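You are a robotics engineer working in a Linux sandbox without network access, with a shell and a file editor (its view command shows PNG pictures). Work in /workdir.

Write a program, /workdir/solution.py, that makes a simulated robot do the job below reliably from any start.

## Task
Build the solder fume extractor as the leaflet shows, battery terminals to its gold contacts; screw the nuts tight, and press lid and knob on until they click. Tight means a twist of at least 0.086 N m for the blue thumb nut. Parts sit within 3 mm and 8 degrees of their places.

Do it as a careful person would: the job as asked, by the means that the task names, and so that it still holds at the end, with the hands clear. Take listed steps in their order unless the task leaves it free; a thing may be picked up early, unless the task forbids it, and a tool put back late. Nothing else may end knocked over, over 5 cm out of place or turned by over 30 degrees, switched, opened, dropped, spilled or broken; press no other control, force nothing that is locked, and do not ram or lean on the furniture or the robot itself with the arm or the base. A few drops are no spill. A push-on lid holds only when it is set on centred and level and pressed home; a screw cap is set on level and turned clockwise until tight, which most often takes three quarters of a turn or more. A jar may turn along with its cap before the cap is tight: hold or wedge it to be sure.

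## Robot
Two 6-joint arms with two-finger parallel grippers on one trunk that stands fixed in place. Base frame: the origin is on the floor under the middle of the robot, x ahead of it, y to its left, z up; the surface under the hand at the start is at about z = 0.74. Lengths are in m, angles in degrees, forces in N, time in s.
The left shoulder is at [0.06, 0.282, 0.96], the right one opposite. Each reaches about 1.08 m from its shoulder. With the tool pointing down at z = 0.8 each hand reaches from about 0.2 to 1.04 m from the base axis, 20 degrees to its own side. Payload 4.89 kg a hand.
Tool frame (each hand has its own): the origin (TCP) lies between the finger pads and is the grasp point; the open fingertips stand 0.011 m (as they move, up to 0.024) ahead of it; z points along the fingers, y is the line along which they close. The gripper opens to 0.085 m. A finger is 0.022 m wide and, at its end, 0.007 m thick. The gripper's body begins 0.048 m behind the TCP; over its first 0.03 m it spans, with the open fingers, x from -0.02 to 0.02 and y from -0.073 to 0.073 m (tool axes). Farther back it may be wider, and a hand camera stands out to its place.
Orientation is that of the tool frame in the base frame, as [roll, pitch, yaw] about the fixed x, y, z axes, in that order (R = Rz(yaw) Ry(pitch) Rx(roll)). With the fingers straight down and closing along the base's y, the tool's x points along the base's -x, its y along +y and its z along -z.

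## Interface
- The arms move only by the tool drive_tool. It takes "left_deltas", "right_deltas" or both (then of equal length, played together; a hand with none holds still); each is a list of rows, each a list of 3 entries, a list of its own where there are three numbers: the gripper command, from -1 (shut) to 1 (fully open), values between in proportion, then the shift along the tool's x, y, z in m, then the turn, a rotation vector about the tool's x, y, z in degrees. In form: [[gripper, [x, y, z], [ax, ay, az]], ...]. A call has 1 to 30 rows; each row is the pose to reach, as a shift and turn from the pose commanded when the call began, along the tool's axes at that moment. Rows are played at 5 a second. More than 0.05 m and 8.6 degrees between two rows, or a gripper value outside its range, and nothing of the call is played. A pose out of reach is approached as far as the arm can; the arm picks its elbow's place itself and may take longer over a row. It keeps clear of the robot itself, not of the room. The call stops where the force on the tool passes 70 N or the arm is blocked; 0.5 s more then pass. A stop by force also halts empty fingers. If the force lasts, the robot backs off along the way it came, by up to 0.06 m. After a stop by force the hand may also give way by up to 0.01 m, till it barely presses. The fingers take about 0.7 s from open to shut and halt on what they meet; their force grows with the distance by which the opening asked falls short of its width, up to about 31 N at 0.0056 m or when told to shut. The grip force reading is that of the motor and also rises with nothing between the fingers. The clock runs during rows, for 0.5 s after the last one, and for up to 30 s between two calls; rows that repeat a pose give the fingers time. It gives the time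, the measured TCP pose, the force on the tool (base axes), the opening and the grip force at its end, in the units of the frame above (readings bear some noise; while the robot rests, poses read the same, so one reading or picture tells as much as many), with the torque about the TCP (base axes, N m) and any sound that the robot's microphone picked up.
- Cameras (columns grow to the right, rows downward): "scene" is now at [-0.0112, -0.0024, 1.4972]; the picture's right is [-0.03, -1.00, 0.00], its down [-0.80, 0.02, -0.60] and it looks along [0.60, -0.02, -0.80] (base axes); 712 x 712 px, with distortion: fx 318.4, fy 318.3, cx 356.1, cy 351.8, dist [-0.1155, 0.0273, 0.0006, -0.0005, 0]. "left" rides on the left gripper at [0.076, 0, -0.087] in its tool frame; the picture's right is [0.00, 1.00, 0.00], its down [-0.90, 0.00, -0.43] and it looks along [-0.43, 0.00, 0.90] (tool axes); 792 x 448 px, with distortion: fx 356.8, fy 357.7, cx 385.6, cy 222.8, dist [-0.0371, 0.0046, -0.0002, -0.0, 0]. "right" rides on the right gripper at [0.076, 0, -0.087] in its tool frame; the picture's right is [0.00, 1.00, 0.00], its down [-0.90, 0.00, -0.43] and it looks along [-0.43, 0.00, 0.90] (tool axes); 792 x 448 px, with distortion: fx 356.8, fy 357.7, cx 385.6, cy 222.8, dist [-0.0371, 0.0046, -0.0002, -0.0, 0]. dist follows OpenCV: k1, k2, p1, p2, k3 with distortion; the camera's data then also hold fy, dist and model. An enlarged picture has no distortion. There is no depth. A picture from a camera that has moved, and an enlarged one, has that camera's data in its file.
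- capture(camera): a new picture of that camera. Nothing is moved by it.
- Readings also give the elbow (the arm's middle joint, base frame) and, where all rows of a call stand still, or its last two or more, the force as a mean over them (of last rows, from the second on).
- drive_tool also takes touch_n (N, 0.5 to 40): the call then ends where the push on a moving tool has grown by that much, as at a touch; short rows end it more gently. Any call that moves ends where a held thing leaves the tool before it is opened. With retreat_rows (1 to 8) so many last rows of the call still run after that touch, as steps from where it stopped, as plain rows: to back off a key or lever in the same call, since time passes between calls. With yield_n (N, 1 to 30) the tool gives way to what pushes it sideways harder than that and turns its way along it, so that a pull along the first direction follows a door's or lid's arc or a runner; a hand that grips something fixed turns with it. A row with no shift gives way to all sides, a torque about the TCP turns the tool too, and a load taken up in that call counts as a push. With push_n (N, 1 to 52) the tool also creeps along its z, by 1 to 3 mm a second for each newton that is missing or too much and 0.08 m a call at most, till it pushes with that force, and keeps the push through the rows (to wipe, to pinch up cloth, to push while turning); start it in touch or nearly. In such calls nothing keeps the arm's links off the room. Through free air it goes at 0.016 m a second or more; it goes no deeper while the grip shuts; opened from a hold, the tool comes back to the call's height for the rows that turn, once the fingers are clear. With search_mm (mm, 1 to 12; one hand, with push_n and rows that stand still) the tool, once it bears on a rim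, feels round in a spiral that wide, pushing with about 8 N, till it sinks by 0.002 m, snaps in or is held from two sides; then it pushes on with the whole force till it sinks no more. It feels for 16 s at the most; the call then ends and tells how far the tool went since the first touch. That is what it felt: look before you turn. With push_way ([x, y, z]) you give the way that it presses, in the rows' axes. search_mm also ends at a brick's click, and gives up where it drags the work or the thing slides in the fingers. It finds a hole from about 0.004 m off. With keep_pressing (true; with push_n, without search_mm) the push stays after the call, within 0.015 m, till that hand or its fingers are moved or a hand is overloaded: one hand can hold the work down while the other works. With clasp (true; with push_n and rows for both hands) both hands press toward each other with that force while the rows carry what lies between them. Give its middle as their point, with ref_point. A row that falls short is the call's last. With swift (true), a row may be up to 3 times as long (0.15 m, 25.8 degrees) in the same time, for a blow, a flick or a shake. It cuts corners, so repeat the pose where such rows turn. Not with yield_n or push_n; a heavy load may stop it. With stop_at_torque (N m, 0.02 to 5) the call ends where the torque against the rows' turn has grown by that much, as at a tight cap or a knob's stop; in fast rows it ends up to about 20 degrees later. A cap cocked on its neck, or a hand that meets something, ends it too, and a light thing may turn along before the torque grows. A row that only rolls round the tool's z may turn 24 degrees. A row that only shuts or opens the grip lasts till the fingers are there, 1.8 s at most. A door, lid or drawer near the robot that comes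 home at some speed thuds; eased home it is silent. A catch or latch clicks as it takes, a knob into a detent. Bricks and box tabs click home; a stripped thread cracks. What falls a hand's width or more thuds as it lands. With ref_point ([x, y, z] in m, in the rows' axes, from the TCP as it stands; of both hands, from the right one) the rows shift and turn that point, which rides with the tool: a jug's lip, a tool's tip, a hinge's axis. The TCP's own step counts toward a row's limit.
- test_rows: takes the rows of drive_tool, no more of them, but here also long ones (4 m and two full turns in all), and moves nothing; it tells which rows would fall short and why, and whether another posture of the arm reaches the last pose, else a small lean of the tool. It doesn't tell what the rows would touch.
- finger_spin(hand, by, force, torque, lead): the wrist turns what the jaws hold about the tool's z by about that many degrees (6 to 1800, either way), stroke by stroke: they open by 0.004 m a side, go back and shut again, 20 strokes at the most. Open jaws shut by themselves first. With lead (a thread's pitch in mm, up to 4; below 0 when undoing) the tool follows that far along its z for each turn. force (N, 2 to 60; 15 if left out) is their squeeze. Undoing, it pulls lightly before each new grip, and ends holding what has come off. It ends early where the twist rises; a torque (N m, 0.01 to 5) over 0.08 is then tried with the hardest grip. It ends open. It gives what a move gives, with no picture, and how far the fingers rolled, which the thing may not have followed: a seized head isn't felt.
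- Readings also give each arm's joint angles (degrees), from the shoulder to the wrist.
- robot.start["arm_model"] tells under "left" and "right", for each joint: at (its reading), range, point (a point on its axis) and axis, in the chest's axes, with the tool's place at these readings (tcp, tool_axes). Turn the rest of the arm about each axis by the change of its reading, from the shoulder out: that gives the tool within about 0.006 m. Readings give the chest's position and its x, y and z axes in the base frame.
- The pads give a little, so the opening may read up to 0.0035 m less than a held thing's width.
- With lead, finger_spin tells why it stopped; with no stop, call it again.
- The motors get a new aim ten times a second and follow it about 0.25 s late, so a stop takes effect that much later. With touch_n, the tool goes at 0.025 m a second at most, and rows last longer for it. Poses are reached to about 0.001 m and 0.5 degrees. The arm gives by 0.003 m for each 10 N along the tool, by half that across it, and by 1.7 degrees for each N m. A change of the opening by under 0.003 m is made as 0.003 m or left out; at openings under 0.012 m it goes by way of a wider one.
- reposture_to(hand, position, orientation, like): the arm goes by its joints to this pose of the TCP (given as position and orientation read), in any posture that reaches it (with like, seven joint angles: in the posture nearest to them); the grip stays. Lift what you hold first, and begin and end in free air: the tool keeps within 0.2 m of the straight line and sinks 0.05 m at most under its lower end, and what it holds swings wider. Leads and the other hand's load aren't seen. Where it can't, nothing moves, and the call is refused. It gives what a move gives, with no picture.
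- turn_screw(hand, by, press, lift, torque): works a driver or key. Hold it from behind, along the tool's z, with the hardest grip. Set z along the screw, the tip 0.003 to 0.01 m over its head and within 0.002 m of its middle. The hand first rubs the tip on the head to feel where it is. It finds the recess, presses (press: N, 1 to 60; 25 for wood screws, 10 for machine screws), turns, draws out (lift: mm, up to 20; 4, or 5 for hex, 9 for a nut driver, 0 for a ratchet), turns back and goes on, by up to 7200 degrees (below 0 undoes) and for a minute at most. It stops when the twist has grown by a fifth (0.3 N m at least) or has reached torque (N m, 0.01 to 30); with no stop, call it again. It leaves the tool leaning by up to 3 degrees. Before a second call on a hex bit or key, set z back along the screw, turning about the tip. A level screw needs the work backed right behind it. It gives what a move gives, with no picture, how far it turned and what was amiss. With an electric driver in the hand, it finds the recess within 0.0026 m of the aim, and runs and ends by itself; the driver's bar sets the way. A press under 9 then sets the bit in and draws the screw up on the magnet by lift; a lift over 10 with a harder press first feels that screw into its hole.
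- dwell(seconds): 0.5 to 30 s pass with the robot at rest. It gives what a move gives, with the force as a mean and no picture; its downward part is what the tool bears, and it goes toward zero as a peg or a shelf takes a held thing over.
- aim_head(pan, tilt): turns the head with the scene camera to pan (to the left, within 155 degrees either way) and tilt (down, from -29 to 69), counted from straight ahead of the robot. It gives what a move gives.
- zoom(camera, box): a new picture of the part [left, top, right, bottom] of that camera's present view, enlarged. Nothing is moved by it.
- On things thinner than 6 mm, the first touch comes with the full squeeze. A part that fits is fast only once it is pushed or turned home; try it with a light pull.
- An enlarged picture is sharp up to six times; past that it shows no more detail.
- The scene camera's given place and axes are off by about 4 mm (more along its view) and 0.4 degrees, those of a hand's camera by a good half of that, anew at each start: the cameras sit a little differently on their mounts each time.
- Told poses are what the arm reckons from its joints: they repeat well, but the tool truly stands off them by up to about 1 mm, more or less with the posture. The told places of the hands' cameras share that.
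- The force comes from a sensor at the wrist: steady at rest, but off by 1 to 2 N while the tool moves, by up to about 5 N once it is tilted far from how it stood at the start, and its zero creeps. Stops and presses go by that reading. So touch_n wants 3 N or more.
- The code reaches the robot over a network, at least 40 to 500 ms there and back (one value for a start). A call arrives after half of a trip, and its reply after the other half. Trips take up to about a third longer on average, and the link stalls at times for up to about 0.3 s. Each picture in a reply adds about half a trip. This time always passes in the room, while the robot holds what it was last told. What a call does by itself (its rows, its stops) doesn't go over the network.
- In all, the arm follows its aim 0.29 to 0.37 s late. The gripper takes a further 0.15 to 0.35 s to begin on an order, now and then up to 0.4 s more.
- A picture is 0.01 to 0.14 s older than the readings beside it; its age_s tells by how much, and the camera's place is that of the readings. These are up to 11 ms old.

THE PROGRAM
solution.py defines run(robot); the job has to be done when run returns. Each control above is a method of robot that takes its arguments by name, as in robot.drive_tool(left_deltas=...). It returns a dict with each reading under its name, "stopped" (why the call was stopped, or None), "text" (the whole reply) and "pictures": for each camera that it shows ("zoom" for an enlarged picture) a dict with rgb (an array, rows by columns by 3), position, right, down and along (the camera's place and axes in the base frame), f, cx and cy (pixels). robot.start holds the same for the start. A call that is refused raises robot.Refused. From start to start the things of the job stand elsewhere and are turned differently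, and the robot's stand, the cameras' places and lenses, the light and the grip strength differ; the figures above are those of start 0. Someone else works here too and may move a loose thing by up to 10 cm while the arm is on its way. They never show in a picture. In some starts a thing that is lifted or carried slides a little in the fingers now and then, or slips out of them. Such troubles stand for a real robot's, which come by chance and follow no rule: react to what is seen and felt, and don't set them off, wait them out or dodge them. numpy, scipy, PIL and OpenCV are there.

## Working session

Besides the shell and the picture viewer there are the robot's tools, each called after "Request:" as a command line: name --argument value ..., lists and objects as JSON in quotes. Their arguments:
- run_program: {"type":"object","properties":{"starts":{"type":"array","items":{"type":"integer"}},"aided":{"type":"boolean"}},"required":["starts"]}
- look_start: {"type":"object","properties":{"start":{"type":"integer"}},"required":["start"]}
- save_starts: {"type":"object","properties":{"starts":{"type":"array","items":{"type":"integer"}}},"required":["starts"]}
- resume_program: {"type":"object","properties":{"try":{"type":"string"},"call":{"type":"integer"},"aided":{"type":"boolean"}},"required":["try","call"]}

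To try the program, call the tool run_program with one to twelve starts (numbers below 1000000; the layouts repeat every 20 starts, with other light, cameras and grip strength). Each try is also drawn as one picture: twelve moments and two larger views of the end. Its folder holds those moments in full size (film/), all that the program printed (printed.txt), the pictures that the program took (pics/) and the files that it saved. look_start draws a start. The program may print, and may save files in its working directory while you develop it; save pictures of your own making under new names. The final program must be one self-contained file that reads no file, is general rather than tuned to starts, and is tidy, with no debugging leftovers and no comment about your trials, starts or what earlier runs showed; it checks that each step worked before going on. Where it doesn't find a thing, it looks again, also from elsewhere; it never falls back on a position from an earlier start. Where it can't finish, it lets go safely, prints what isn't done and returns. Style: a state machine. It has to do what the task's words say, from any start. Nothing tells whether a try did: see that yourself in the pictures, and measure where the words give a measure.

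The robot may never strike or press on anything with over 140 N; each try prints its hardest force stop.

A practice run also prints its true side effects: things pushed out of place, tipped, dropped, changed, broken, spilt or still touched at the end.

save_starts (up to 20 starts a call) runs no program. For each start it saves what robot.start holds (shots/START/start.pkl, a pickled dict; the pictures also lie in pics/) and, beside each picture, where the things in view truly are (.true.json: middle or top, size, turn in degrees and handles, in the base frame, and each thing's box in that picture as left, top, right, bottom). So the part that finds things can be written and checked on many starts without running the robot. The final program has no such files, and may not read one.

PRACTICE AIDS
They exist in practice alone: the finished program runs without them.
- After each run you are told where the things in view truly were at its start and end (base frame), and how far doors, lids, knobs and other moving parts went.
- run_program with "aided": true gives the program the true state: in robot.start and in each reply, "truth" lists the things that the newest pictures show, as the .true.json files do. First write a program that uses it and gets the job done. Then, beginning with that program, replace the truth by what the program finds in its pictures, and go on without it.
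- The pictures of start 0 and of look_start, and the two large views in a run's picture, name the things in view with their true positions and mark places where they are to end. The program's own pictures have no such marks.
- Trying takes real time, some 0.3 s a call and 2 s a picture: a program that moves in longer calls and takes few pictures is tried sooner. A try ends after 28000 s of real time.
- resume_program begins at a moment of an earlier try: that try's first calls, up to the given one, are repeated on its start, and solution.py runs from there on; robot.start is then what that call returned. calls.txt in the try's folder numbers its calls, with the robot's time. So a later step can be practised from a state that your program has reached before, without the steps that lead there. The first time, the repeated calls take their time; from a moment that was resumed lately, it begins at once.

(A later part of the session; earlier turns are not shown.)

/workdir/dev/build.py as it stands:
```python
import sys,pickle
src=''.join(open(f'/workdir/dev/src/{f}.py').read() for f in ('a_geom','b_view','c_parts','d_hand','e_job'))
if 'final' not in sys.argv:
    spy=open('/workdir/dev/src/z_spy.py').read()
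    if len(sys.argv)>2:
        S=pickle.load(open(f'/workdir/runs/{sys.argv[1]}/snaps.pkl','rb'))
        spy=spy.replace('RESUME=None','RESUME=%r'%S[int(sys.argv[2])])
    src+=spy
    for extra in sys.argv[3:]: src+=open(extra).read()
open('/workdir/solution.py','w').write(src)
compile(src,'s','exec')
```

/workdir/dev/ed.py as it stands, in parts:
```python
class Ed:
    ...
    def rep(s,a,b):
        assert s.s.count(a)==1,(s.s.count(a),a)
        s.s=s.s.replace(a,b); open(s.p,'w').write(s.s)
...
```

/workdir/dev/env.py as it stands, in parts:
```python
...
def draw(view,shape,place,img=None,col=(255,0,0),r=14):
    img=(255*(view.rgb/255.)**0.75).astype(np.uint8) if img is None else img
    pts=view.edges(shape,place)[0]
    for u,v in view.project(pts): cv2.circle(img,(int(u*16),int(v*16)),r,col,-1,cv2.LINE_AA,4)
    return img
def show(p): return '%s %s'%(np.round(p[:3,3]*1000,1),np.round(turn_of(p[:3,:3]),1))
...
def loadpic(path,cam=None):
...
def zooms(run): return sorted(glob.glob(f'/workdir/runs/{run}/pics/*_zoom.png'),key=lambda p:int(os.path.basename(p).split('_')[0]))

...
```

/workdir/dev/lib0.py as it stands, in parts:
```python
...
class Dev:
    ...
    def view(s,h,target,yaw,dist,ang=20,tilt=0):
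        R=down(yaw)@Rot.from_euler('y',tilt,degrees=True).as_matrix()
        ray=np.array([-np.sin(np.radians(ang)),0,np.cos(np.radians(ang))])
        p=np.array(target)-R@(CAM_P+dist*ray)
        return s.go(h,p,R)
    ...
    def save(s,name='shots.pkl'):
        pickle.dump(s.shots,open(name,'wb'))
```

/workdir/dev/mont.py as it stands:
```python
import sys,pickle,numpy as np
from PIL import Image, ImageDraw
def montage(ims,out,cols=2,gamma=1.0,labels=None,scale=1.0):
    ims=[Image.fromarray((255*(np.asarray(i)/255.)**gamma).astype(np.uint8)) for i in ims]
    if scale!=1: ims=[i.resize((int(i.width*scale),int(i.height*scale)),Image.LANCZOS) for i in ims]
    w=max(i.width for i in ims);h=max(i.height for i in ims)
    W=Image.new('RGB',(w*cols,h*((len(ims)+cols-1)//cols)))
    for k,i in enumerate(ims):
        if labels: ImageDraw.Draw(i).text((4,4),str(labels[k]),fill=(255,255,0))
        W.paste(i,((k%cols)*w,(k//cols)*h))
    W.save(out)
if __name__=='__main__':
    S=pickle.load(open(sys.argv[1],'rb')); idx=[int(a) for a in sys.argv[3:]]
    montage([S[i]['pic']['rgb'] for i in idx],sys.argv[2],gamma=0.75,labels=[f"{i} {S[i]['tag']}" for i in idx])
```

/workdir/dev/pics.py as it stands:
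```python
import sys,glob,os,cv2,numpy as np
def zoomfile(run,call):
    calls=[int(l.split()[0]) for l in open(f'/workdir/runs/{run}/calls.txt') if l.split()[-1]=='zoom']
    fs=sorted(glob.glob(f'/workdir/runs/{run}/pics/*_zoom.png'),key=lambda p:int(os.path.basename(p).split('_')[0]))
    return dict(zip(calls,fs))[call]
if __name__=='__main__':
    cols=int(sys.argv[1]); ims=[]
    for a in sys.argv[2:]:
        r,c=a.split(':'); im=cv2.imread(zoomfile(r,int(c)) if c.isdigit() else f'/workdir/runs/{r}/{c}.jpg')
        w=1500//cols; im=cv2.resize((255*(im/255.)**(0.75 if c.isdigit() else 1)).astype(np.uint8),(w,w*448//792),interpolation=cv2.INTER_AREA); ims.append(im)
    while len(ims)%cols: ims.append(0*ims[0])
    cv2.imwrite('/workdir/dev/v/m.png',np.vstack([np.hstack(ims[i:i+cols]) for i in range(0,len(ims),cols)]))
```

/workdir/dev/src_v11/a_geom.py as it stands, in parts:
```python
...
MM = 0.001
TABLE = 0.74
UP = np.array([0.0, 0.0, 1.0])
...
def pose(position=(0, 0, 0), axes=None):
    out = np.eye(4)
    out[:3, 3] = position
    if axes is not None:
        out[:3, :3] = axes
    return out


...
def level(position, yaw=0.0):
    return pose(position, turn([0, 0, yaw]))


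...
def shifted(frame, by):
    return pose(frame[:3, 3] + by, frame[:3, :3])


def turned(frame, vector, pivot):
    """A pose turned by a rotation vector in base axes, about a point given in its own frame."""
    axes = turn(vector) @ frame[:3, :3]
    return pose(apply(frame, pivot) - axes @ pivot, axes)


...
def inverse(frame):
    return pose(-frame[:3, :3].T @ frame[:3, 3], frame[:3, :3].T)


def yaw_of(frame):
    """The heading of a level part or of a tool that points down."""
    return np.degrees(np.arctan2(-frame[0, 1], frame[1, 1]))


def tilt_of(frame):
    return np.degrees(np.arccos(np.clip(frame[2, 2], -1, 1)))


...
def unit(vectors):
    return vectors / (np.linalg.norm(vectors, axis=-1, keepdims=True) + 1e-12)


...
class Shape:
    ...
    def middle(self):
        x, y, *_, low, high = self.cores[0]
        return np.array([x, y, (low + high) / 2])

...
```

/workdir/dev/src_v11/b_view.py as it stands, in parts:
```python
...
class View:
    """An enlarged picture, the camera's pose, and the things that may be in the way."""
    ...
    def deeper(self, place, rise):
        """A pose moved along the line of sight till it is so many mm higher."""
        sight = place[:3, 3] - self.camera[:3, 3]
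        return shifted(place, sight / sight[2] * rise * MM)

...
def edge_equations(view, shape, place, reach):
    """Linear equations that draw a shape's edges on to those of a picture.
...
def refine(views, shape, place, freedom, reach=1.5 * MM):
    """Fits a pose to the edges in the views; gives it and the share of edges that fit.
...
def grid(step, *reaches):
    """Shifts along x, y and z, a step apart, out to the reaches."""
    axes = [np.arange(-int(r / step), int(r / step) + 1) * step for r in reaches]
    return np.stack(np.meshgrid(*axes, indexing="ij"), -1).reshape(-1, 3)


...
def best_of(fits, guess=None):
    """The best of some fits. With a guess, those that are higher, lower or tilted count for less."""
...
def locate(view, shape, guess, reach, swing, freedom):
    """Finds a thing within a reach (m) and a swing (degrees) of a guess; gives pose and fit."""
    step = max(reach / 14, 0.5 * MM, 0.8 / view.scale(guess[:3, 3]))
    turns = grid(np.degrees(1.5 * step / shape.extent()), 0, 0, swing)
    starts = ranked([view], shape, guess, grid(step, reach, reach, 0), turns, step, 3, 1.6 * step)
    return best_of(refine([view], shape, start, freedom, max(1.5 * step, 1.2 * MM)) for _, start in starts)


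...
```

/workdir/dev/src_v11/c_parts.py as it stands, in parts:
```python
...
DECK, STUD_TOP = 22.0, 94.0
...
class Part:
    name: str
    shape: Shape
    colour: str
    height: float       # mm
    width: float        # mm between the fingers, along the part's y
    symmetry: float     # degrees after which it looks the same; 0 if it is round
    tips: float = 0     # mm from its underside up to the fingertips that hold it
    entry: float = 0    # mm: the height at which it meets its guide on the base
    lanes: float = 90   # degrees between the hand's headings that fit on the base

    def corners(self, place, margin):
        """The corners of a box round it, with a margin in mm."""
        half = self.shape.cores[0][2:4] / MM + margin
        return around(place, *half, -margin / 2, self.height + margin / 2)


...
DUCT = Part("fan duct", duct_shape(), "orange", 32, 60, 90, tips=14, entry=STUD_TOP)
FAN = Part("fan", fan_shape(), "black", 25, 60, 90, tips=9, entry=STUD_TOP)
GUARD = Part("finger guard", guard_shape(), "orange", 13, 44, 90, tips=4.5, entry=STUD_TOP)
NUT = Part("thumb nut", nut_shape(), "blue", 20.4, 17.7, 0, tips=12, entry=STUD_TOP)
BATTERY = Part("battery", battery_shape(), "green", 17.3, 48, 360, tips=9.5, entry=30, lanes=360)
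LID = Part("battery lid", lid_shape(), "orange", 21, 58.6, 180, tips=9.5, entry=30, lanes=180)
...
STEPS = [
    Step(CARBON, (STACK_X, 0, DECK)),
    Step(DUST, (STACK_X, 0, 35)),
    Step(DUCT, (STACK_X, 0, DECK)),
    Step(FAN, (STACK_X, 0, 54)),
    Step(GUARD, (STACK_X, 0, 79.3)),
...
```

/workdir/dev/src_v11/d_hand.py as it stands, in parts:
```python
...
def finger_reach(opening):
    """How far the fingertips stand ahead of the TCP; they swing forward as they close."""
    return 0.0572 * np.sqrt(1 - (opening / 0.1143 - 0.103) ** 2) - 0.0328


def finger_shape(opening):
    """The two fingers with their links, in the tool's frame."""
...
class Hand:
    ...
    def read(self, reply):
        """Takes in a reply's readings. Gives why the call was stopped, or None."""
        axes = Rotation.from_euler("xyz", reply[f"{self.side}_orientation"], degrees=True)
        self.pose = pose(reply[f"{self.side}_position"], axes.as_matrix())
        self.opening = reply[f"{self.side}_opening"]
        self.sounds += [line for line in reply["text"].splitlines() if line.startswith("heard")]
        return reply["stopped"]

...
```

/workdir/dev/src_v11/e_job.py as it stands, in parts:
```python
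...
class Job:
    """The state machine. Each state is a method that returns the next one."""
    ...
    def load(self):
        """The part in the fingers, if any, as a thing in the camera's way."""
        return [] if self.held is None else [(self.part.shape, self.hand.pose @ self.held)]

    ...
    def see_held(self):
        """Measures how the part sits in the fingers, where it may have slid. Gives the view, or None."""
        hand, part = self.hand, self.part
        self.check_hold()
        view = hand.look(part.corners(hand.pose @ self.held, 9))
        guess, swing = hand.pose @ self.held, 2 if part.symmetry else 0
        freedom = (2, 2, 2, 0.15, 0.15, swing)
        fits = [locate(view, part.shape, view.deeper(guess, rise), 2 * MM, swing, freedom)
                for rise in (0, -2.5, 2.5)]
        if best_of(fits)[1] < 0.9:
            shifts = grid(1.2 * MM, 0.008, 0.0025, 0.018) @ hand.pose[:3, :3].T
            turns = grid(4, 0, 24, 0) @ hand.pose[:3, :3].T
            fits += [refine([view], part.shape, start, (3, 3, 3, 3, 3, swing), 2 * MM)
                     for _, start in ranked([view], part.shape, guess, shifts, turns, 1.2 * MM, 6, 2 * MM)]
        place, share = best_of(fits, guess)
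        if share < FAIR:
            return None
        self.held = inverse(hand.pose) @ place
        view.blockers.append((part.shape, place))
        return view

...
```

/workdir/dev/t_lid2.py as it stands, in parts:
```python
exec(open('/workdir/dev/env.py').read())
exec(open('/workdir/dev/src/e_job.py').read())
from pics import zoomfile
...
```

View /workdir/dev/v/m.png

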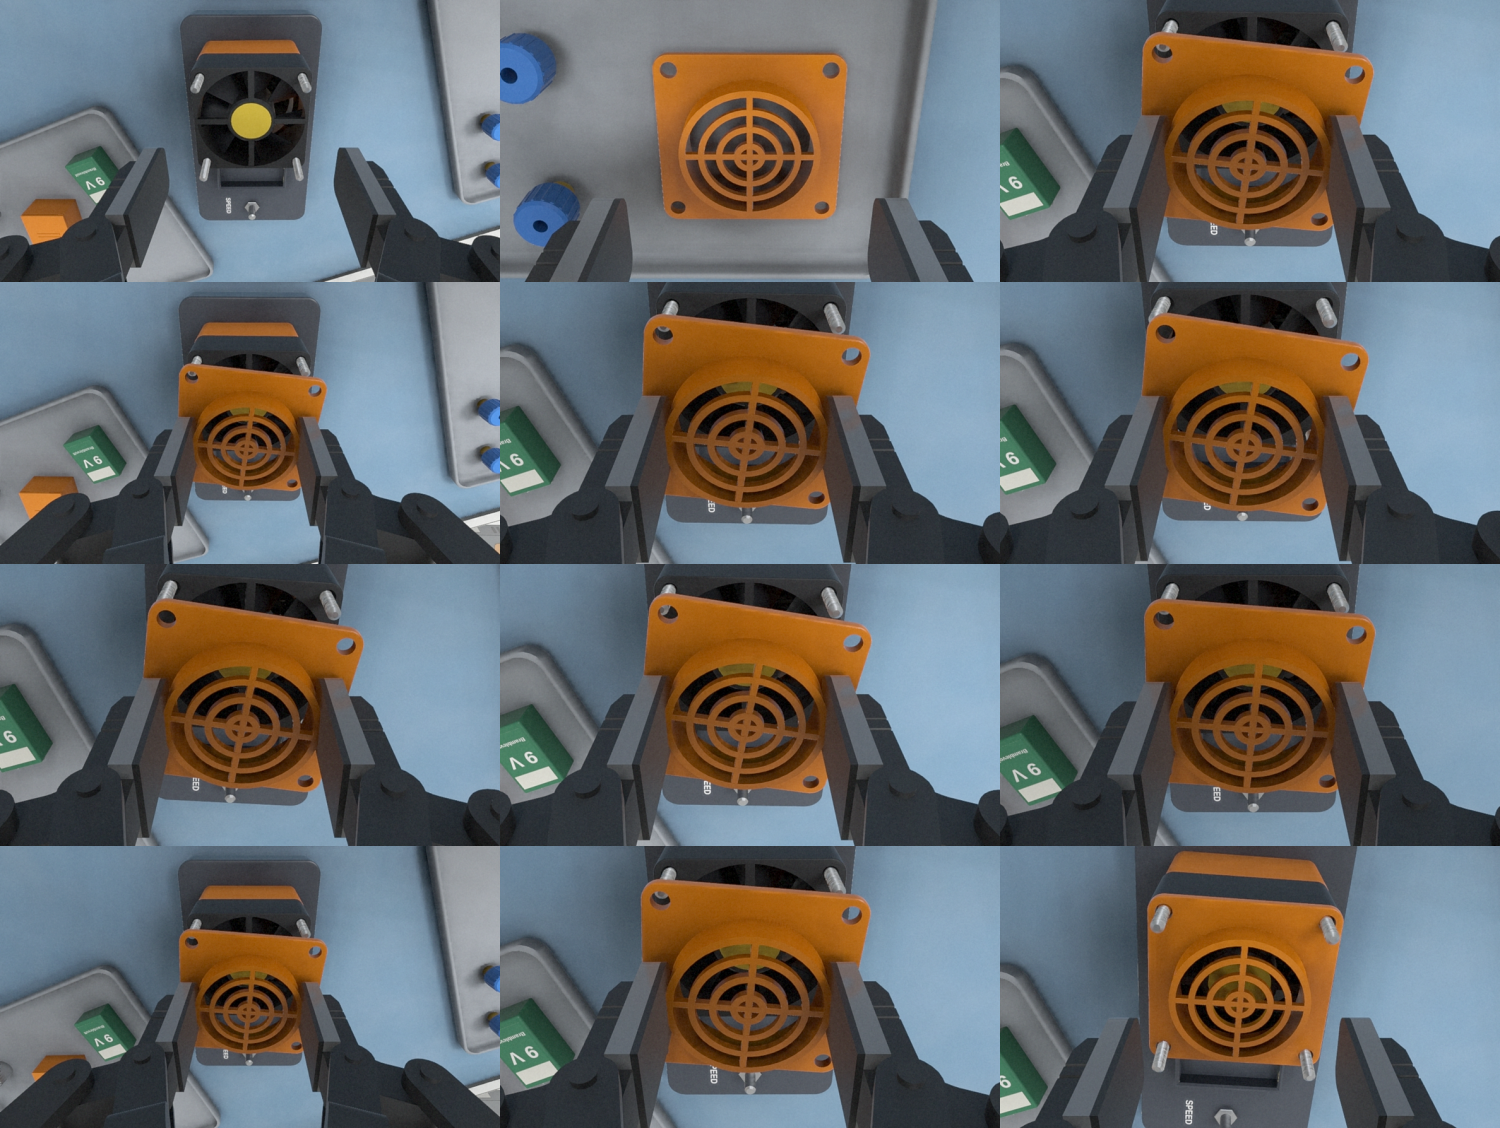

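```bash
cd /workdir/dev; export OMP_NUM_THREADS=1; cat > t_g185.py <<'E'
exec(open('/workdir/dev/env.py').read())
from pics import zoomfile
run='027_start185'
MOUNT=pose([0.076,0,-0.087],np.column_stack([[0,1,0],unit(np.array([-.9,0,-.43])),unit(np.array([-.43,0,.9]))]))
ims=[]
for c in (149,163,182,194,212,248,259):
    v=View(loadpic(zoomfile(run,c),'left')); tool=v.told@inverse(MOUNT); v.blockers.append((finger_shape(0.044),tool))
    guess=level(tool[:3,3]-UP*(finger_reach(.044)+4.5*MM),yaw_of(tool))
    fits=[]
    for yaw in (-8,-4,0,4,8):
      for tx in (-6,0,6):
        g=turned(guess,tool[:3,:3]@[tx,0,yaw],GUARD.shape.middle())
        p,s=locate(v,GUARD.shape,g,5*MM,2,(3,3,3,4,4,4)); p,s=refine([v],GUARD.shape,p,(3,3,3,4,4,4)); fits.append((p,s))
    p,s=best_of(fits); o=inverse(guess)@p
    q,s2=best_of([locate(v,GUARD.shape,v.deeper(guess,r),2*MM,2,(2,2,2,.15,.15,2)) for r in (0,-2.5,2.5)])
    print(c,'tool yaw %.1f'%yaw_of(tool),'free',show(o),'%.2f'%s,'world yaw %.1f tilt %.1f'%(yaw_of(p),tilt_of(p)),'| level',show(inverse(guess)@q),'%.2f'%s2)
    ims.append(draw(v,GUARD.shape,p,col=(0,255,0)))
Image.fromarray(np.hstack([ims[0],ims[1]])).save('v/m.png')
E
python3 t_g185.py
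```

```text
149 tool yaw -21.3 free [ 0.  -0.8  3.4] [-0.3 -0.1 -6.9] 0.99 world yaw -28.2 tilt 0.3 | level [-0.  -0.7  3.5] [-0.  -0.  -1.2] 0.86
163 tool yaw -20.8 free [ 0.  -0.8  3.5] [-0.2  0.1 -7. ] 0.99 world yaw -27.8 tilt 0.2 | level [ 0.1 -0.8  3.4] [-0.   0.  -1.7] 0.87
182 tool yaw -19.9 free [ 0.2 -0.7  2.4] [-0.4  1.8 -9.6] 0.82 world yaw -29.5 tilt 1.9 | level [ 1.2 -0.7  1.3] [-0.  -0.  -0.8] 0.73
194 tool yaw -17.6 free [-0.1 -0.6  2.7] [-0.1  3.4 -9.7] 0.84 world yaw -27.3 tilt 3.3 | level [ 0.  -0.7  4.5] [ 0.  -0.  -0.3] 0.86
212 tool yaw -21.8 free [ 0.  -0.3  2.8] [ 0.8  2.9 -9.4] 0.82 world yaw -31.2 tilt 3.0 | level [ 0.  -0.6  4.6] [ 0.  -0.1 -1.4] 0.87
248 tool yaw -23.2 free [-0.3 -0.6  2.4] [ 0.2  0.1 -4.8] 0.98 world yaw -28.0 tilt 0.2 | level [-0.3 -0.6  2.4] [ 0.   0.  -3.4] 0.86
259 tool yaw -23.2 free [-0.4 -0.6  2.4] [ 0.2  0.2 -4.9] 0.99 world yaw -28.2 tilt 0.3 | level [-0.2 -0.6  2.3] [0.  0.  0.6] 0.85
```

View /workdir/dev/v/m.png

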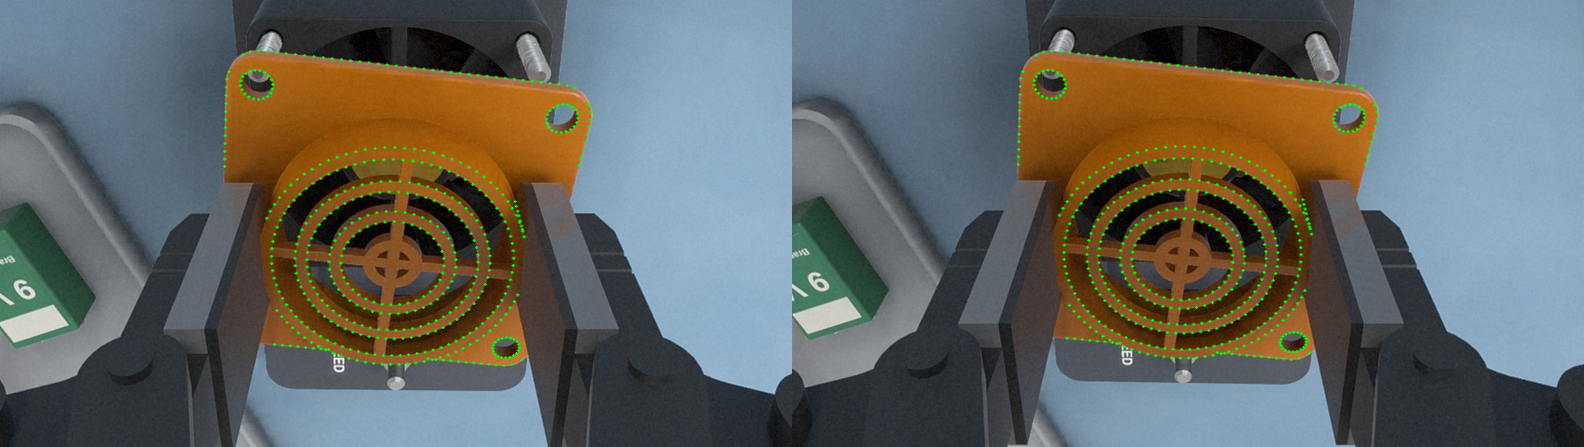

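```bash
cd /workdir/dev; export OMP_NUM_THREADS=1; cat > t_sw.py <<'E'
exec(open('/workdir/dev/env.py').read())
from multiprocessing import Pool
from collections import defaultdict
MOUNT=pose([0.076,0,-0.087],np.column_stack([[0,1,0],unit(np.array([-.9,0,-.43])),unit(np.array([-.43,0,.9]))]))
def one(run):
    calls=[int(l.split()[0]) for l in open(f'/workdir/runs/{run}/calls.txt') if l.split()[-1]=='zoom']; Z=dict(zip(calls,zooms(run))); out=[]
    for c in calls:
        if c+1 not in Z or c-1 in Z: continue
        a,b=(json.load(open(Z[k][:-4]+'.json')) for k in (c,c+1))
        if a['position'][2]>1.3 or a['f']<=b['f']: continue
        d=dict(a,rgb=np.zeros((4,4,3),np.uint8)); tool=View(d).told@inverse(MOUNT); best=None
        for part in (DUCT,FAN,GUARD,BATTERY,LID):
            z=tool[2,3]-finger_reach(part.width*MM)-part.tips*MM
            if abs((z-TABLE)/MM-part.entry-8)>7: continue
            d['rgb']=np.array(Image.open(Z[c]).convert('RGB')); v=View(d); v.blockers.append((finger_shape(part.width*MM),tool))
            for flip in (0,180)[:1+(part is BATTERY)]:
                g=level([*tool[:2,3],z],yaw_of(tool)+flip)
                p,s=best_of(locate(v,part.shape,v.deeper(g,r),5*MM,2,(3,3,3,.3,.3,2)) for r in (0,-4,4))
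                if s>.7 and (best is None or s>best[0]): best=(s,part,v,level(p[:3,3],yaw_of(g)))
        if best is None: continue
        _,part,v,g=best; rng=np.random.default_rng(c); g=v.deeper(shifted(g,[*rng.uniform(-.001,.001,2),0]),rng.uniform(-2,2)); R=[]
        for sw,off in ((2,0),(16,0),(16,rng.uniform(-11,11))):
            t=time.process_time(); h=g@level(0,off)
            p,s=best_of([locate(v,part.shape,v.deeper(h,r),2*MM,sw,(2,2,2,.15,.15,2)) for r in (0,-2.5,2.5)],h)
            R.append((s,float(yaw_of(inverse(g)@p)),p[:3,3],time.process_time()-t))
        out.append((part.name,run[-3:],c,R))
    return out
if __name__=='__main__':
    R=sum(Pool(2).map(one,sorted(os.path.basename(p) for p in glob.glob('/workdir/runs/02[3567]_*'))),[])
    D=defaultdict(list)
    for r in R: D[r[0]].append(r)
    for k,v in D.items():
        print(k,len(v),'t %.2f -> %.2f'%(np.mean([r[3][0][3] for r in v]),np.mean([r[3][1][3] for r in v])),'yaw sd %.2f'%np.std([r[3][1][1] for r in v]))
        for r in v:
            a=r[3][0]
            if any(abs(b[1]-a[1])>.35 or np.linalg.norm((b[2]-a[2])[:2])>.3*MM for b in r[3][1:]): print('   ',r[1],r[2],' | '.join('%.2f %5.1f %.1f'%(b[0],b[1],np.linalg.norm((b[2]-a[2])[:2])/MM) for b in r[3]))
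E
time python3 t_sw.py
```

```text
battery 84 t 0.09 -> 0.12 yaw sd 6.39
    112 56 0.75  -1.9 0.0 | 0.75 -11.6 2.2 | 0.76 -11.5 2.3
    113 75 0.70   0.6 0.0 | 0.70   4.6 0.1 | 0.72   1.7 0.1
    114 74 0.78  -0.9 0.0 | 0.79  -8.2 2.0 | 0.79  -7.7 2.1
    116 35 0.84   2.0 0.0 | 0.85 -12.5 1.0 | 0.80  17.4 2.3
    116 61 0.76   1.9 0.0 | 0.76  13.4 2.7 | 0.77  19.0 2.6
    116 382 0.76  -0.1 0.0 | 0.75 -10.9 3.1 | 0.78  -9.6 2.8
    117 69 0.71  -1.5 0.0 | 0.71  -1.5 0.0 | 0.63  10.7 2.3
    117 325 1.00  -0.0 0.0 | 1.00  -0.0 0.0 | 1.00  -0.2 0.5
    119 69 0.74   2.6 0.0 | 0.68   4.6 0.4 | 0.74   3.3 2.5
    123 58 0.81  -0.8 0.0 | 0.80 -15.8 1.8 | 0.78 -11.3 2.2
    123 381 0.76   0.4 0.0 | 0.81 -16.1 2.8 | 0.73  13.4 3.0
    153 37 0.90   0.3 0.0 | 0.90   0.3 0.0 | 0.86  -3.3 0.1
    153 62 0.83  -1.2 0.0 | 0.79 -11.3 0.7 | 0.84 -12.6 0.9
    154 352 0.99   0.4 0.0 | 0.99   0.4 0.0 | 0.99   0.2 0.4
    156 35 0.81  -2.0 0.0 | 0.88 -11.1 2.8 | 0.85  -5.5 2.2
    156 61 0.72  -2.5 0.0 | 0.72  -2.5 0.0 | 0.73  -3.5 0.6
    156 383 0.73  -1.0 0.0 | 0.76  -5.1 0.8 | 0.81  -9.3 2.8
    158 35 0.70  -0.5 0.0 | 0.73  -3.2 1.9 | 0.73  -3.0 1.9
    159 333 0.99  -0.2 0.0 | 0.99  -0.2 0.0 | 0.95  -0.4 0.4
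    160 384 0.81  -1.8 0.0 | 0.81  -1.8 0.0 | 0.73   0.2 1.4
    162 58 0.73  -1.5 0.0 | 0.77 -13.4 0.8 | 0.77 -14.4 1.0
    162 306 0.98  -0.1 0.0 | 0.98  -0.1 0.0 | 0.96   0.1 0.6
    164 319 0.79   1.9 0.0 | 0.77   2.0 0.6 | 0.80   3.2 0.5
    164 329 0.81   2.0 0.0 | 0.80   2.4 0.3 | 0.79   2.4 0.3
    166 384 0.69   0.4 0.0 | 0.75  10.0 2.8 | 0.72   9.7 3.0
    167 35 0.70   1.8 0.0 | 0.75   3.7 2.9 | 0.73   2.9 1.9
    167 56 0.70  -2.0 0.0 | 0.69 -15.1 1.0 | 0.71  -7.9 1.6
    167 329 0.97   0.5 0.0 | 0.97   0.5 0.0 | 0.97   0.5 0.6
    168 58 0.70   0.6 0.0 | 0.69  -1.8 0.3 | 0.69  -2.1 0.4
    171 60 0.74  -0.9 0.0 | 0.77 -15.8 0.3 | 0.73   7.4 1.5
    172 35 0.74  -0.4 0.0 | 0.74  -2.9 0.3 | 0.74  -1.3 0.7
    172 56 0.71   1.5 0.0 | 0.72  16.4 3.2 | 0.73  17.3 2.3
    174 368 0.73   0.3 0.0 | 0.76 -14.6 1.1 | 0.84 -15.0 1.8
    177 438 1.00  -0.2 0.0 | 1.00  -0.2 0.0 | 1.00  -0.1 0.5
    175 58 0.70   1.6 0.0 | 0.70   1.6 0.0 | 0.69  -0.1 0.1
    176 56 0.69  -3.2 0.0 | 0.69  16.3 3.3 | 0.71  12.8 3.4
    180 399 0.74  -1.9 0.0 | 0.73  13.0 4.5 | 0.73  12.9 4.6
    181 35 0.69   0.2 0.0 | 0.69   0.2 0.0 | 0.68  -0.1 3.8
    185 61 0.74   2.3 0.0 | 0.69  16.4 1.7 | 0.66  18.7 1.0
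fan duct 61 t 0.13 -> 0.19 yaw sd 2.87
    118 169 0.70  -1.6 0.0 | 0.67   7.3 2.8 | 0.65   6.9 3.1
    154 189 0.75  -1.8 0.0 | 0.81   4.5 4.7 | 0.78  12.5 5.1
    154 314 0.72   1.5 0.0 | 0.69  -6.1 1.4 | 0.71   0.7 1.6
    155 283 0.66  -1.5 0.0 | 0.59   4.6 0.6 | 0.59   4.0 0.6
    159 249 0.79   0.4 0.0 | 0.77 -12.2 2.3 | 0.82  -8.1 1.2
    169 171 0.66  -1.6 0.0 | 0.66   9.6 3.0 | 0.70   0.5 3.2
    186 203 0.81  -0.8 0.0 | 0.82  -7.3 1.1 | 0.81 -21.0 1.1
    186 236 0.78   1.1 0.0 | 0.77  -7.7 1.9 | 0.80  -7.6 1.2
    186 268 0.76   0.9 0.0 | 0.80  -3.8 2.7 | 0.81  -3.8 2.7
fan 47 t 0.16 -> 0.23 yaw sd 1.86
    154 261 0.72   0.0 0.0 | 0.74  12.8 0.9 | 0.73 -22.2 4.2
finger guard 56 t 0.17 -> 0.25 yaw sd 3.47
    167 159 0.86   0.4 0.0 | 0.99   5.7 0.1 | 0.99   5.7 0.0
    167 168 0.87  -0.2 0.0 | 0.99   5.6 0.1 | 0.99   5.6 0.1
    169 143 0.81   3.3 0.0 | 0.98   5.9 0.0 | 0.98   5.9 0.0
    174 115 0.72   0.2 0.0 | 0.70  10.4 3.1 | 0.73   9.6 4.7
    177 141 0.86  -2.9 0.0 | 0.97  -5.2 0.1 | 0.97  -5.2 0.1
    177 153 0.85   0.0 0.0 | 0.97  -5.4 0.0 | 0.97  -5.4 0.0
    185 149 0.86  -1.2 0.0 | 0.99  -6.8 0.0 | 0.99  -6.8 0.0
    185 163 0.86  -1.0 0.0 | 0.99  -7.0 0.2 | 0.99  -7.0 0.2
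    185 182 0.85  -1.4 0.0 | 0.85  -9.6 0.4 | 0.85  -9.6 0.5
    185 194 0.89  -1.6 0.0 | 0.98  -9.6 0.0 | 0.98  -9.6 0.0
    185 212 0.88  -1.7 0.0 | 0.98  -9.9 0.1 | 0.98  -9.9 0.1
    185 248 0.86  -2.7 0.0 | 0.98  -4.9 0.0 | 0.98  -4.9 0.0
    185 259 0.85  -2.9 0.0 | 0.99  -5.0 0.1 | 0.99  -5.0 0.1
battery lid 81 t 0.08 -> 0.13 yaw sd 5.04
    113 48 0.80  -0.0 0.0 | 0.77   0.0 2.9 | 0.79   0.1 2.9
    114 352 0.93   0.1 0.0 | 0.93   0.1 0.0 | 0.95  -0.0 1.3
    117 35 0.74   1.6 0.0 | 0.69  -0.9 1.1 | 0.72  -2.2 2.8
    119 35 0.76   0.3 0.0 | 0.73   0.1 1.8 | 0.76   0.9 0.0
    120 35 0.76  -0.5 0.0 | 0.73  11.1 0.6 | 0.74   0.1 1.0
    120 64 0.74   2.1 0.0 | 0.68   9.9 1.4 | 0.72   4.5 0.2
    123 35 0.85   0.2 0.0 | 0.84  12.2 0.9 | 0.87  22.2 1.9
    153 329 0.96  -0.2 0.0 | 0.96  -0.2 0.0 | 0.96  -0.2 2.7
    154 35 0.70   0.0 0.0 | 0.70   0.0 0.0 | 0.68   0.1 1.7
    159 35 0.84  -0.1 0.0 | 0.84  -0.1 0.0 | 0.76  20.6 1.1
    159 60 0.73  -0.3 0.0 | 0.74   8.6 4.5 | 0.80  20.5 3.3
    160 35 0.90   1.3 0.0 | 0.87   2.7 0.2 | 0.87   2.6 0.9
    160 56 0.78   0.6 0.0 | 0.78   0.6 0.0 | 0.80   0.3 2.2
    162 35 0.74   1.2 0.0 | 0.71   2.1 0.8 | 0.69   3.6 1.6
    162 364 0.66   2.1 0.0 | 0.66   2.1 0.0 | 0.65 -21.3 2.3
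    165 36 0.73  -0.1 0.0 | 0.73  -0.1 0.0 | 0.74  -0.2 1.1
    166 35 0.79  -0.4 0.0 | 0.79  13.0 2.2 | 0.79  13.2 2.2
    168 35 0.72  -0.3 0.0 | 0.77  15.7 2.8 | 0.78  16.2 1.7
    169 56 0.74   1.6 0.0 | 0.65  15.3 1.5 | 0.63  20.8 2.9
    171 375 0.82   1.2 0.0 | 0.74   5.1 1.1 | 0.74   1.2 1.7
    174 35 0.88  -1.0 0.0 | 0.88  -1.0 0.0 | 0.89   0.9 0.2
    174 56 0.83  -0.1 0.0 | 0.83 -15.4 1.8 | 0.83  20.0 1.5
    177 35 0.73  -0.2 0.0 | 0.72 -14.4 2.8 | 0.73  -0.3 0.0
    177 58 0.72  -1.4 0.0 | 0.77  -2.0 0.1 | 0.73 -10.6 1.3
    178 35 0.75   0.3 0.0 | 0.75  14.6 2.9 | 0.76  16.6 3.3
    179 35 0.82   2.0 0.0 | 0.81   0.9 0.1 | 0.83   0.7 0.9
    180 60 0.80   0.1 0.0 | 0.79   0.5 5.5 | 0.75  20.3 4.4
    182 35 0.71   0.2 0.0 | 0.71   0.2 0.0 | 0.74   3.3 3.0
    182 65 0.71  -1.0 0.0 | 0.73  -6.9 1.6 | 0.73  -1.7 0.1
    184 37 0.76   0.5 0.0 | 0.76   0.5 0.0 | 0.78   0.5 3.4
    184 63 0.68   0.0 0.0 | 0.64 -15.9 4.3 | 0.63 -15.7 4.7
real	3m19.420s
user	6m15.192s
sys	0m3.833s
```

```bash
cd /workdir; for s in 178 180 181; do echo $s; awk '$4=="aim_head"{print "head",$1} ' runs/027_start$s/calls.txt | tr '\n' ' '; python3 - <<E
calls=[l.split() for l in open('/workdir/runs/027_start$s/calls.txt')]
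h=[int(c[0]) for c in calls if c[-1]=='aim_head']
print([ [int(c[0]) for c in calls if c[-1]=='zoom' and int(c[0])<k][-3:] for k in h[1:]])
E
done
```

```text
178
head 7 head 119 [[111, 113, 115]]
180
head 7 head 91 [[83, 85, 87]]
181
head 7 head 52 [[44, 46, 48]]
```

```bash
cd /workdir/dev; export OMP_NUM_THREADS=1; cat > t_g2b.py <<'E'
exec(open('/workdir/dev/env.py').read())
from pics import zoomfile
MOUNT=pose([0.076,0,-0.087],np.column_stack([[0,1,0],unit(np.array([-.9,0,-.43])),unit(np.array([-.43,0,.9]))]))
for run,held in (('027_start185',149),('027_start185',248),('026_start167',159),('026_start169',143),('026_start177',141),('026_start165',None)):
    calls=[int(l.split()[0]) for l in open(f'/workdir/runs/{run}/calls.txt') if l.split()[-1]=='zoom']
    if held is None: continue
    c=[k for k in calls if k<held][-2]
    v=View(loadpic(zoomfile(run,c),'left')); tool=v.told@inverse(MOUNT); v.blockers.append((finger_shape(0.058),tool))
    z=tool[2,3]-0.045-finger_reach(.044)-4.5*MM
    g=level([*tool[:2,3],z],yaw_of(tool))
    p,s=best_of(locate(v,GUARD.shape,v.deeper(g,r),5*MM,20,(3,3,3,0,0,4)) for r in (0,-4,4))
    out=[locate(v,GUARD.shape,v.deeper(g,r),4*MM,4,(3,3,3,0,0,4)) for r in (0,-4,4)]
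    print(run,c,'tool yaw %.1f z %.4f'%(yaw_of(tool),z),'wide: rel yaw %.1f share %.2f'%(yaw_of(inverse(g)@p),s),show(inverse(g)@p),'| narrow',['%.1f/%.2f'%(yaw_of(inverse(g)@q),t) for q,t in out])
E
python3 t_g2b.py; python3 pics.py 3 027_start178:113 027_start178:115 027_start180:85 027_start180:87 027_start181:46 027_start181:48
```

```text
027_start185 140 tool yaw 0.1 z 0.7436 wide: rel yaw -0.0 share 0.99 [-0.  -1.1  2.7] [-0. -0. -0.] | narrow ['-0.0/0.99', '-0.5/0.53', '-0.0/0.99']
027_start185 238 tool yaw -18.8 z 0.7402 wide: rel yaw -0.2 share 0.94 [-0.5  0.4  2.5] [-0.   0.  -0.2] | narrow ['-0.2/0.94', '-0.1/0.57', '-0.2/0.94']
026_start167 149 tool yaw 1.1 z 0.7432 wide: rel yaw 0.1 share 0.97 [ 1.6 -1.1  3.4] [-0.  -0.   0.1] | narrow ['0.1/0.97', '0.2/0.55', '0.1/0.97']
026_start169 133 tool yaw 0.2 z 0.7417 wide: rel yaw 0.1 share 0.98 [-1.2  0.5  0.7] [-0.  -0.   0.1] | narrow ['0.1/0.98', '0.1/0.97', '0.1/0.98']
026_start177 132 tool yaw 0.4 z 0.7433 wide: rel yaw 0.6 share 0.99 [-2.1  3.   4.1] [ 0.  -0.   0.6] | narrow ['0.6/0.99', '0.6/0.63', '0.6/0.99']
```

View /workdir/dev/v/m.png

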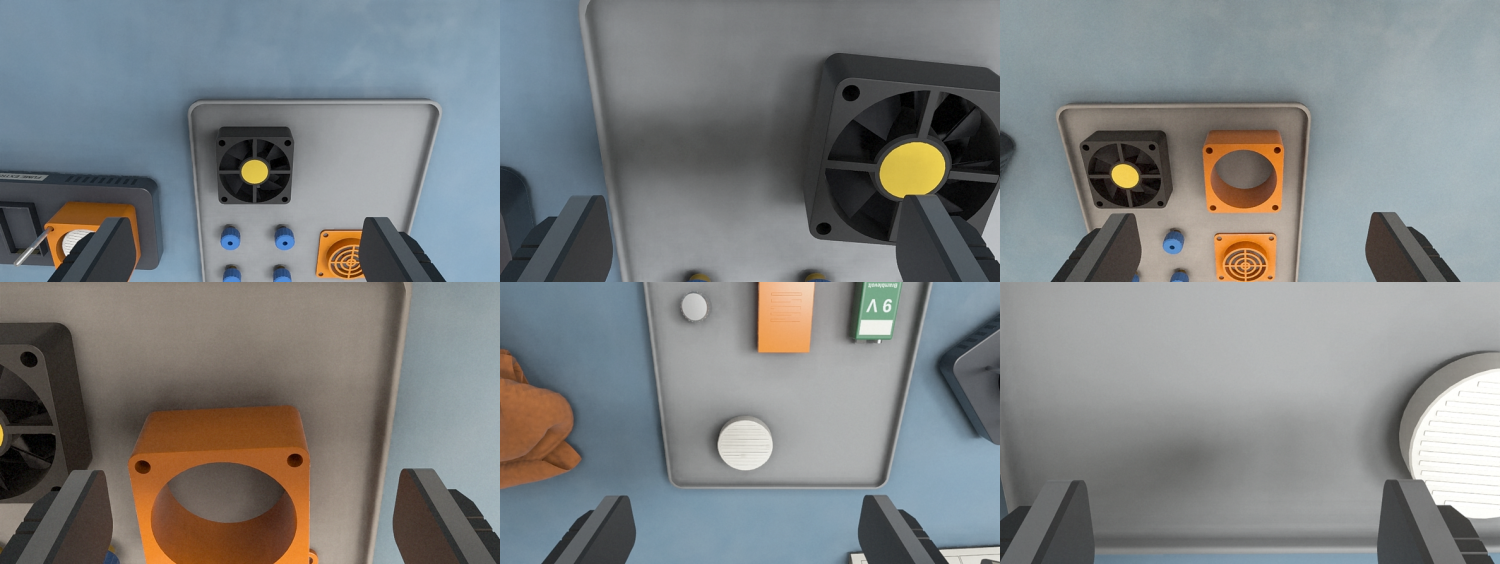

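```bash
cd /workdir/dev; export OMP_NUM_THREADS=1; python3 - <<'E'
from ed import Ed
Ed('c_parts').rep('''    lanes: float = 90   # degrees between the hand's headings that fit on the base
''','''    lanes: float = 90   # degrees between the hand's headings that fit on the base
    spin: float = 0     # degrees by which it may turn between the pads, as they hold it by a round wall
''')
Ed('c_parts').rep('''tips=4.5, entry=STUD_TOP)''','''tips=4.5, entry=STUD_TOP, spin=18)''')
Ed('e_job').rep('''        fits = [locate(view, part.shape, view.deeper(guess, rise), 2 * MM, swing, freedom)
                for rise in (0, -2.5, 2.5)]''','''        fits = [locate(view, part.shape, view.deeper(guess, rise), 2 * MM, swing + part.spin, freedom)
                for rise in (0, -2.5, 2.5)]''')
Ed('e_job').rep("turns = grid(4, 0, 24, 0) @","turns = grid(4, 0, 24, part.spin) @")
E
cat > t_g3b.py <<'E'
exec(open('/workdir/dev/env.py').read()); exec(open('/workdir/dev/src/e_job.py').read())
from pics import zoomfile
MOUNT=pose([0.076,0,-0.087],np.column_stack([[0,1,0],unit(np.array([-.9,0,-.43])),unit(np.array([-.43,0,.9]))]))
class H:
    def holds(s): return True
    def look(s,*a): return s.v
for run,cs in (('027_start185',(149,163,182,194,212,248,259)),('026_start167',(159,168)),('026_start169',(143,)),('026_start177',(141,153))):
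  for c in cs:
    row=''
    for spin in (0,18):
        GUARD.spin=spin
        h=H(); h.v=View(loadpic(zoomfile(run,c),'left')); h.pose=h.v.told@inverse(MOUNT); h.v.blockers.append((finger_shape(0.044),h.pose))
        g=level(h.pose[:3,3]-UP*(finger_reach(.044)+2*MM),yaw_of(h.pose))
        j=Job.__new__(Job); j.hand=h; j.todo=STEPS[4:]; j.held=inverse(h.pose)@g; t=time.process_time(); ok=j.see_held(); t=time.process_time()-t
        h.v.blockers.pop(); p=h.pose@j.held
        row+=' | %s %.2f %.1fs'%(show(inverse(g)@p),edge_equations(h.v,GUARD.shape,p,.45*MM)[3],t)
    print(run[-3:],c,row)
E
python3 t_g3b.py
```

```text
185 149  | [ 0.  -0.7  0.9] [-0.  -0.   0.8] 0.87 0.5s | [-0.  -0.8  1. ] [-0.1 -0.  -6.8] 0.99 0.3s
185 163  | [ 0.1 -0.8  0.9] [-0.   0.   0.7] 0.88 0.5s | [ 0.1 -0.8  0.9] [-0.  0. -7.] 0.99 0.3s
185 182  | [-0.9 -0.7  3. ] [ 0.  -0.1  1. ] 0.85 0.5s | [ 0.4 -0.7  1.9] [ 0.2 -2.2 -9.3] 0.97 1.3s
185 194  | [-0.  -0.7  2. ] [ 0.  -0.  -1.3] 0.88 0.4s | [ 0.  -0.7  2. ] [ 0.  -0.1 -9.6] 0.98 0.3s
185 212  | [-0.  -0.6  2.2] [ 0.  -0.  -1.7] 0.88 0.4s | [ 0.  -0.6  2.1] [ 0.1 -0.1 -9.9] 0.98 0.3s
185 248  | [-0.3 -0.6 -0.1] [ 0.   0.  -2.8] 0.85 0.6s | [-0.3 -0.6 -0.1] [ 0.   0.  -4.9] 0.98 0.4s
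185 259  | [-0.3 -0.6 -0.2] [ 0.   0.  -2.8] 0.85 0.5s | [-0.4 -0.6 -0.1] [ 0.   0.1 -5. ] 0.99 0.3s
167 159  | [ 1.3 -0.3  0.4] [ 0.   0.  -0.3] 0.86 0.5s | [ 1.3 -0.3  0.4] [0.  0.  5.7] 0.99 0.3s
167 168  | [ 1.3 -0.3  0.3] [ 0.   0.  -0.2] 0.87 0.5s | [ 1.3 -0.3  0.3] [0.  0.  5.6] 0.99 0.3s
169 143  | [-1.8  0.9 -2.7] [-0.1 -0.6  0.9] 0.80 0.5s | [-2.3  0.9 -2.3] [-0.2 -0.   5.8] 0.98 1.3s
177 141  | [-3.   2.   2.2] [ 0.   0.  -0.2] 0.71 0.5s | [-3.   1.9  2.1] [ 0.   0.  -2.3] 0.71 1.3s
177 153  | [-2.6  2.   1.8] [ 0.   0.  -0.4] 0.71 0.5s | [-3.6  3.7  1.2] [ 0.4 -0.3 -5.2] 0.97 1.2s
```

```bash
cd /workdir/dev; python3 build.py final; awk 'length>110' ../solution.py | wc -l; cp ../solution.py final_v12.py; rm -rf src_v12; cp -r src src_v12; diff final_v11.py final_v12.py
```

```text
0
789a790
>     spin: float = 0     # degrees by which it may turn between the pads, as they hold it by a round wall
809c810
< GUARD = Part("finger guard", guard_shape(), "orange", 13, 44, 90, tips=4.5, entry=STUD_TOP)
---
> GUARD = Part("finger guard", guard_shape(), "orange", 13, 44, 90, tips=4.5, entry=STUD_TOP, spin=18)
1420c1421
<         fits = [locate(view, part.shape, view.deeper(guess, rise), 2 * MM, swing, freedom)
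---
>         fits = [locate(view, part.shape, view.deeper(guess, rise), 2 * MM, swing + part.spin, freedom)
1424c1425
<             turns = grid(4, 0, 24, 0) @ hand.pose[:3, :3].T
---
>             turns = grid(4, 0, 24, part.spin) @ hand.pose[:3, :3].T
```

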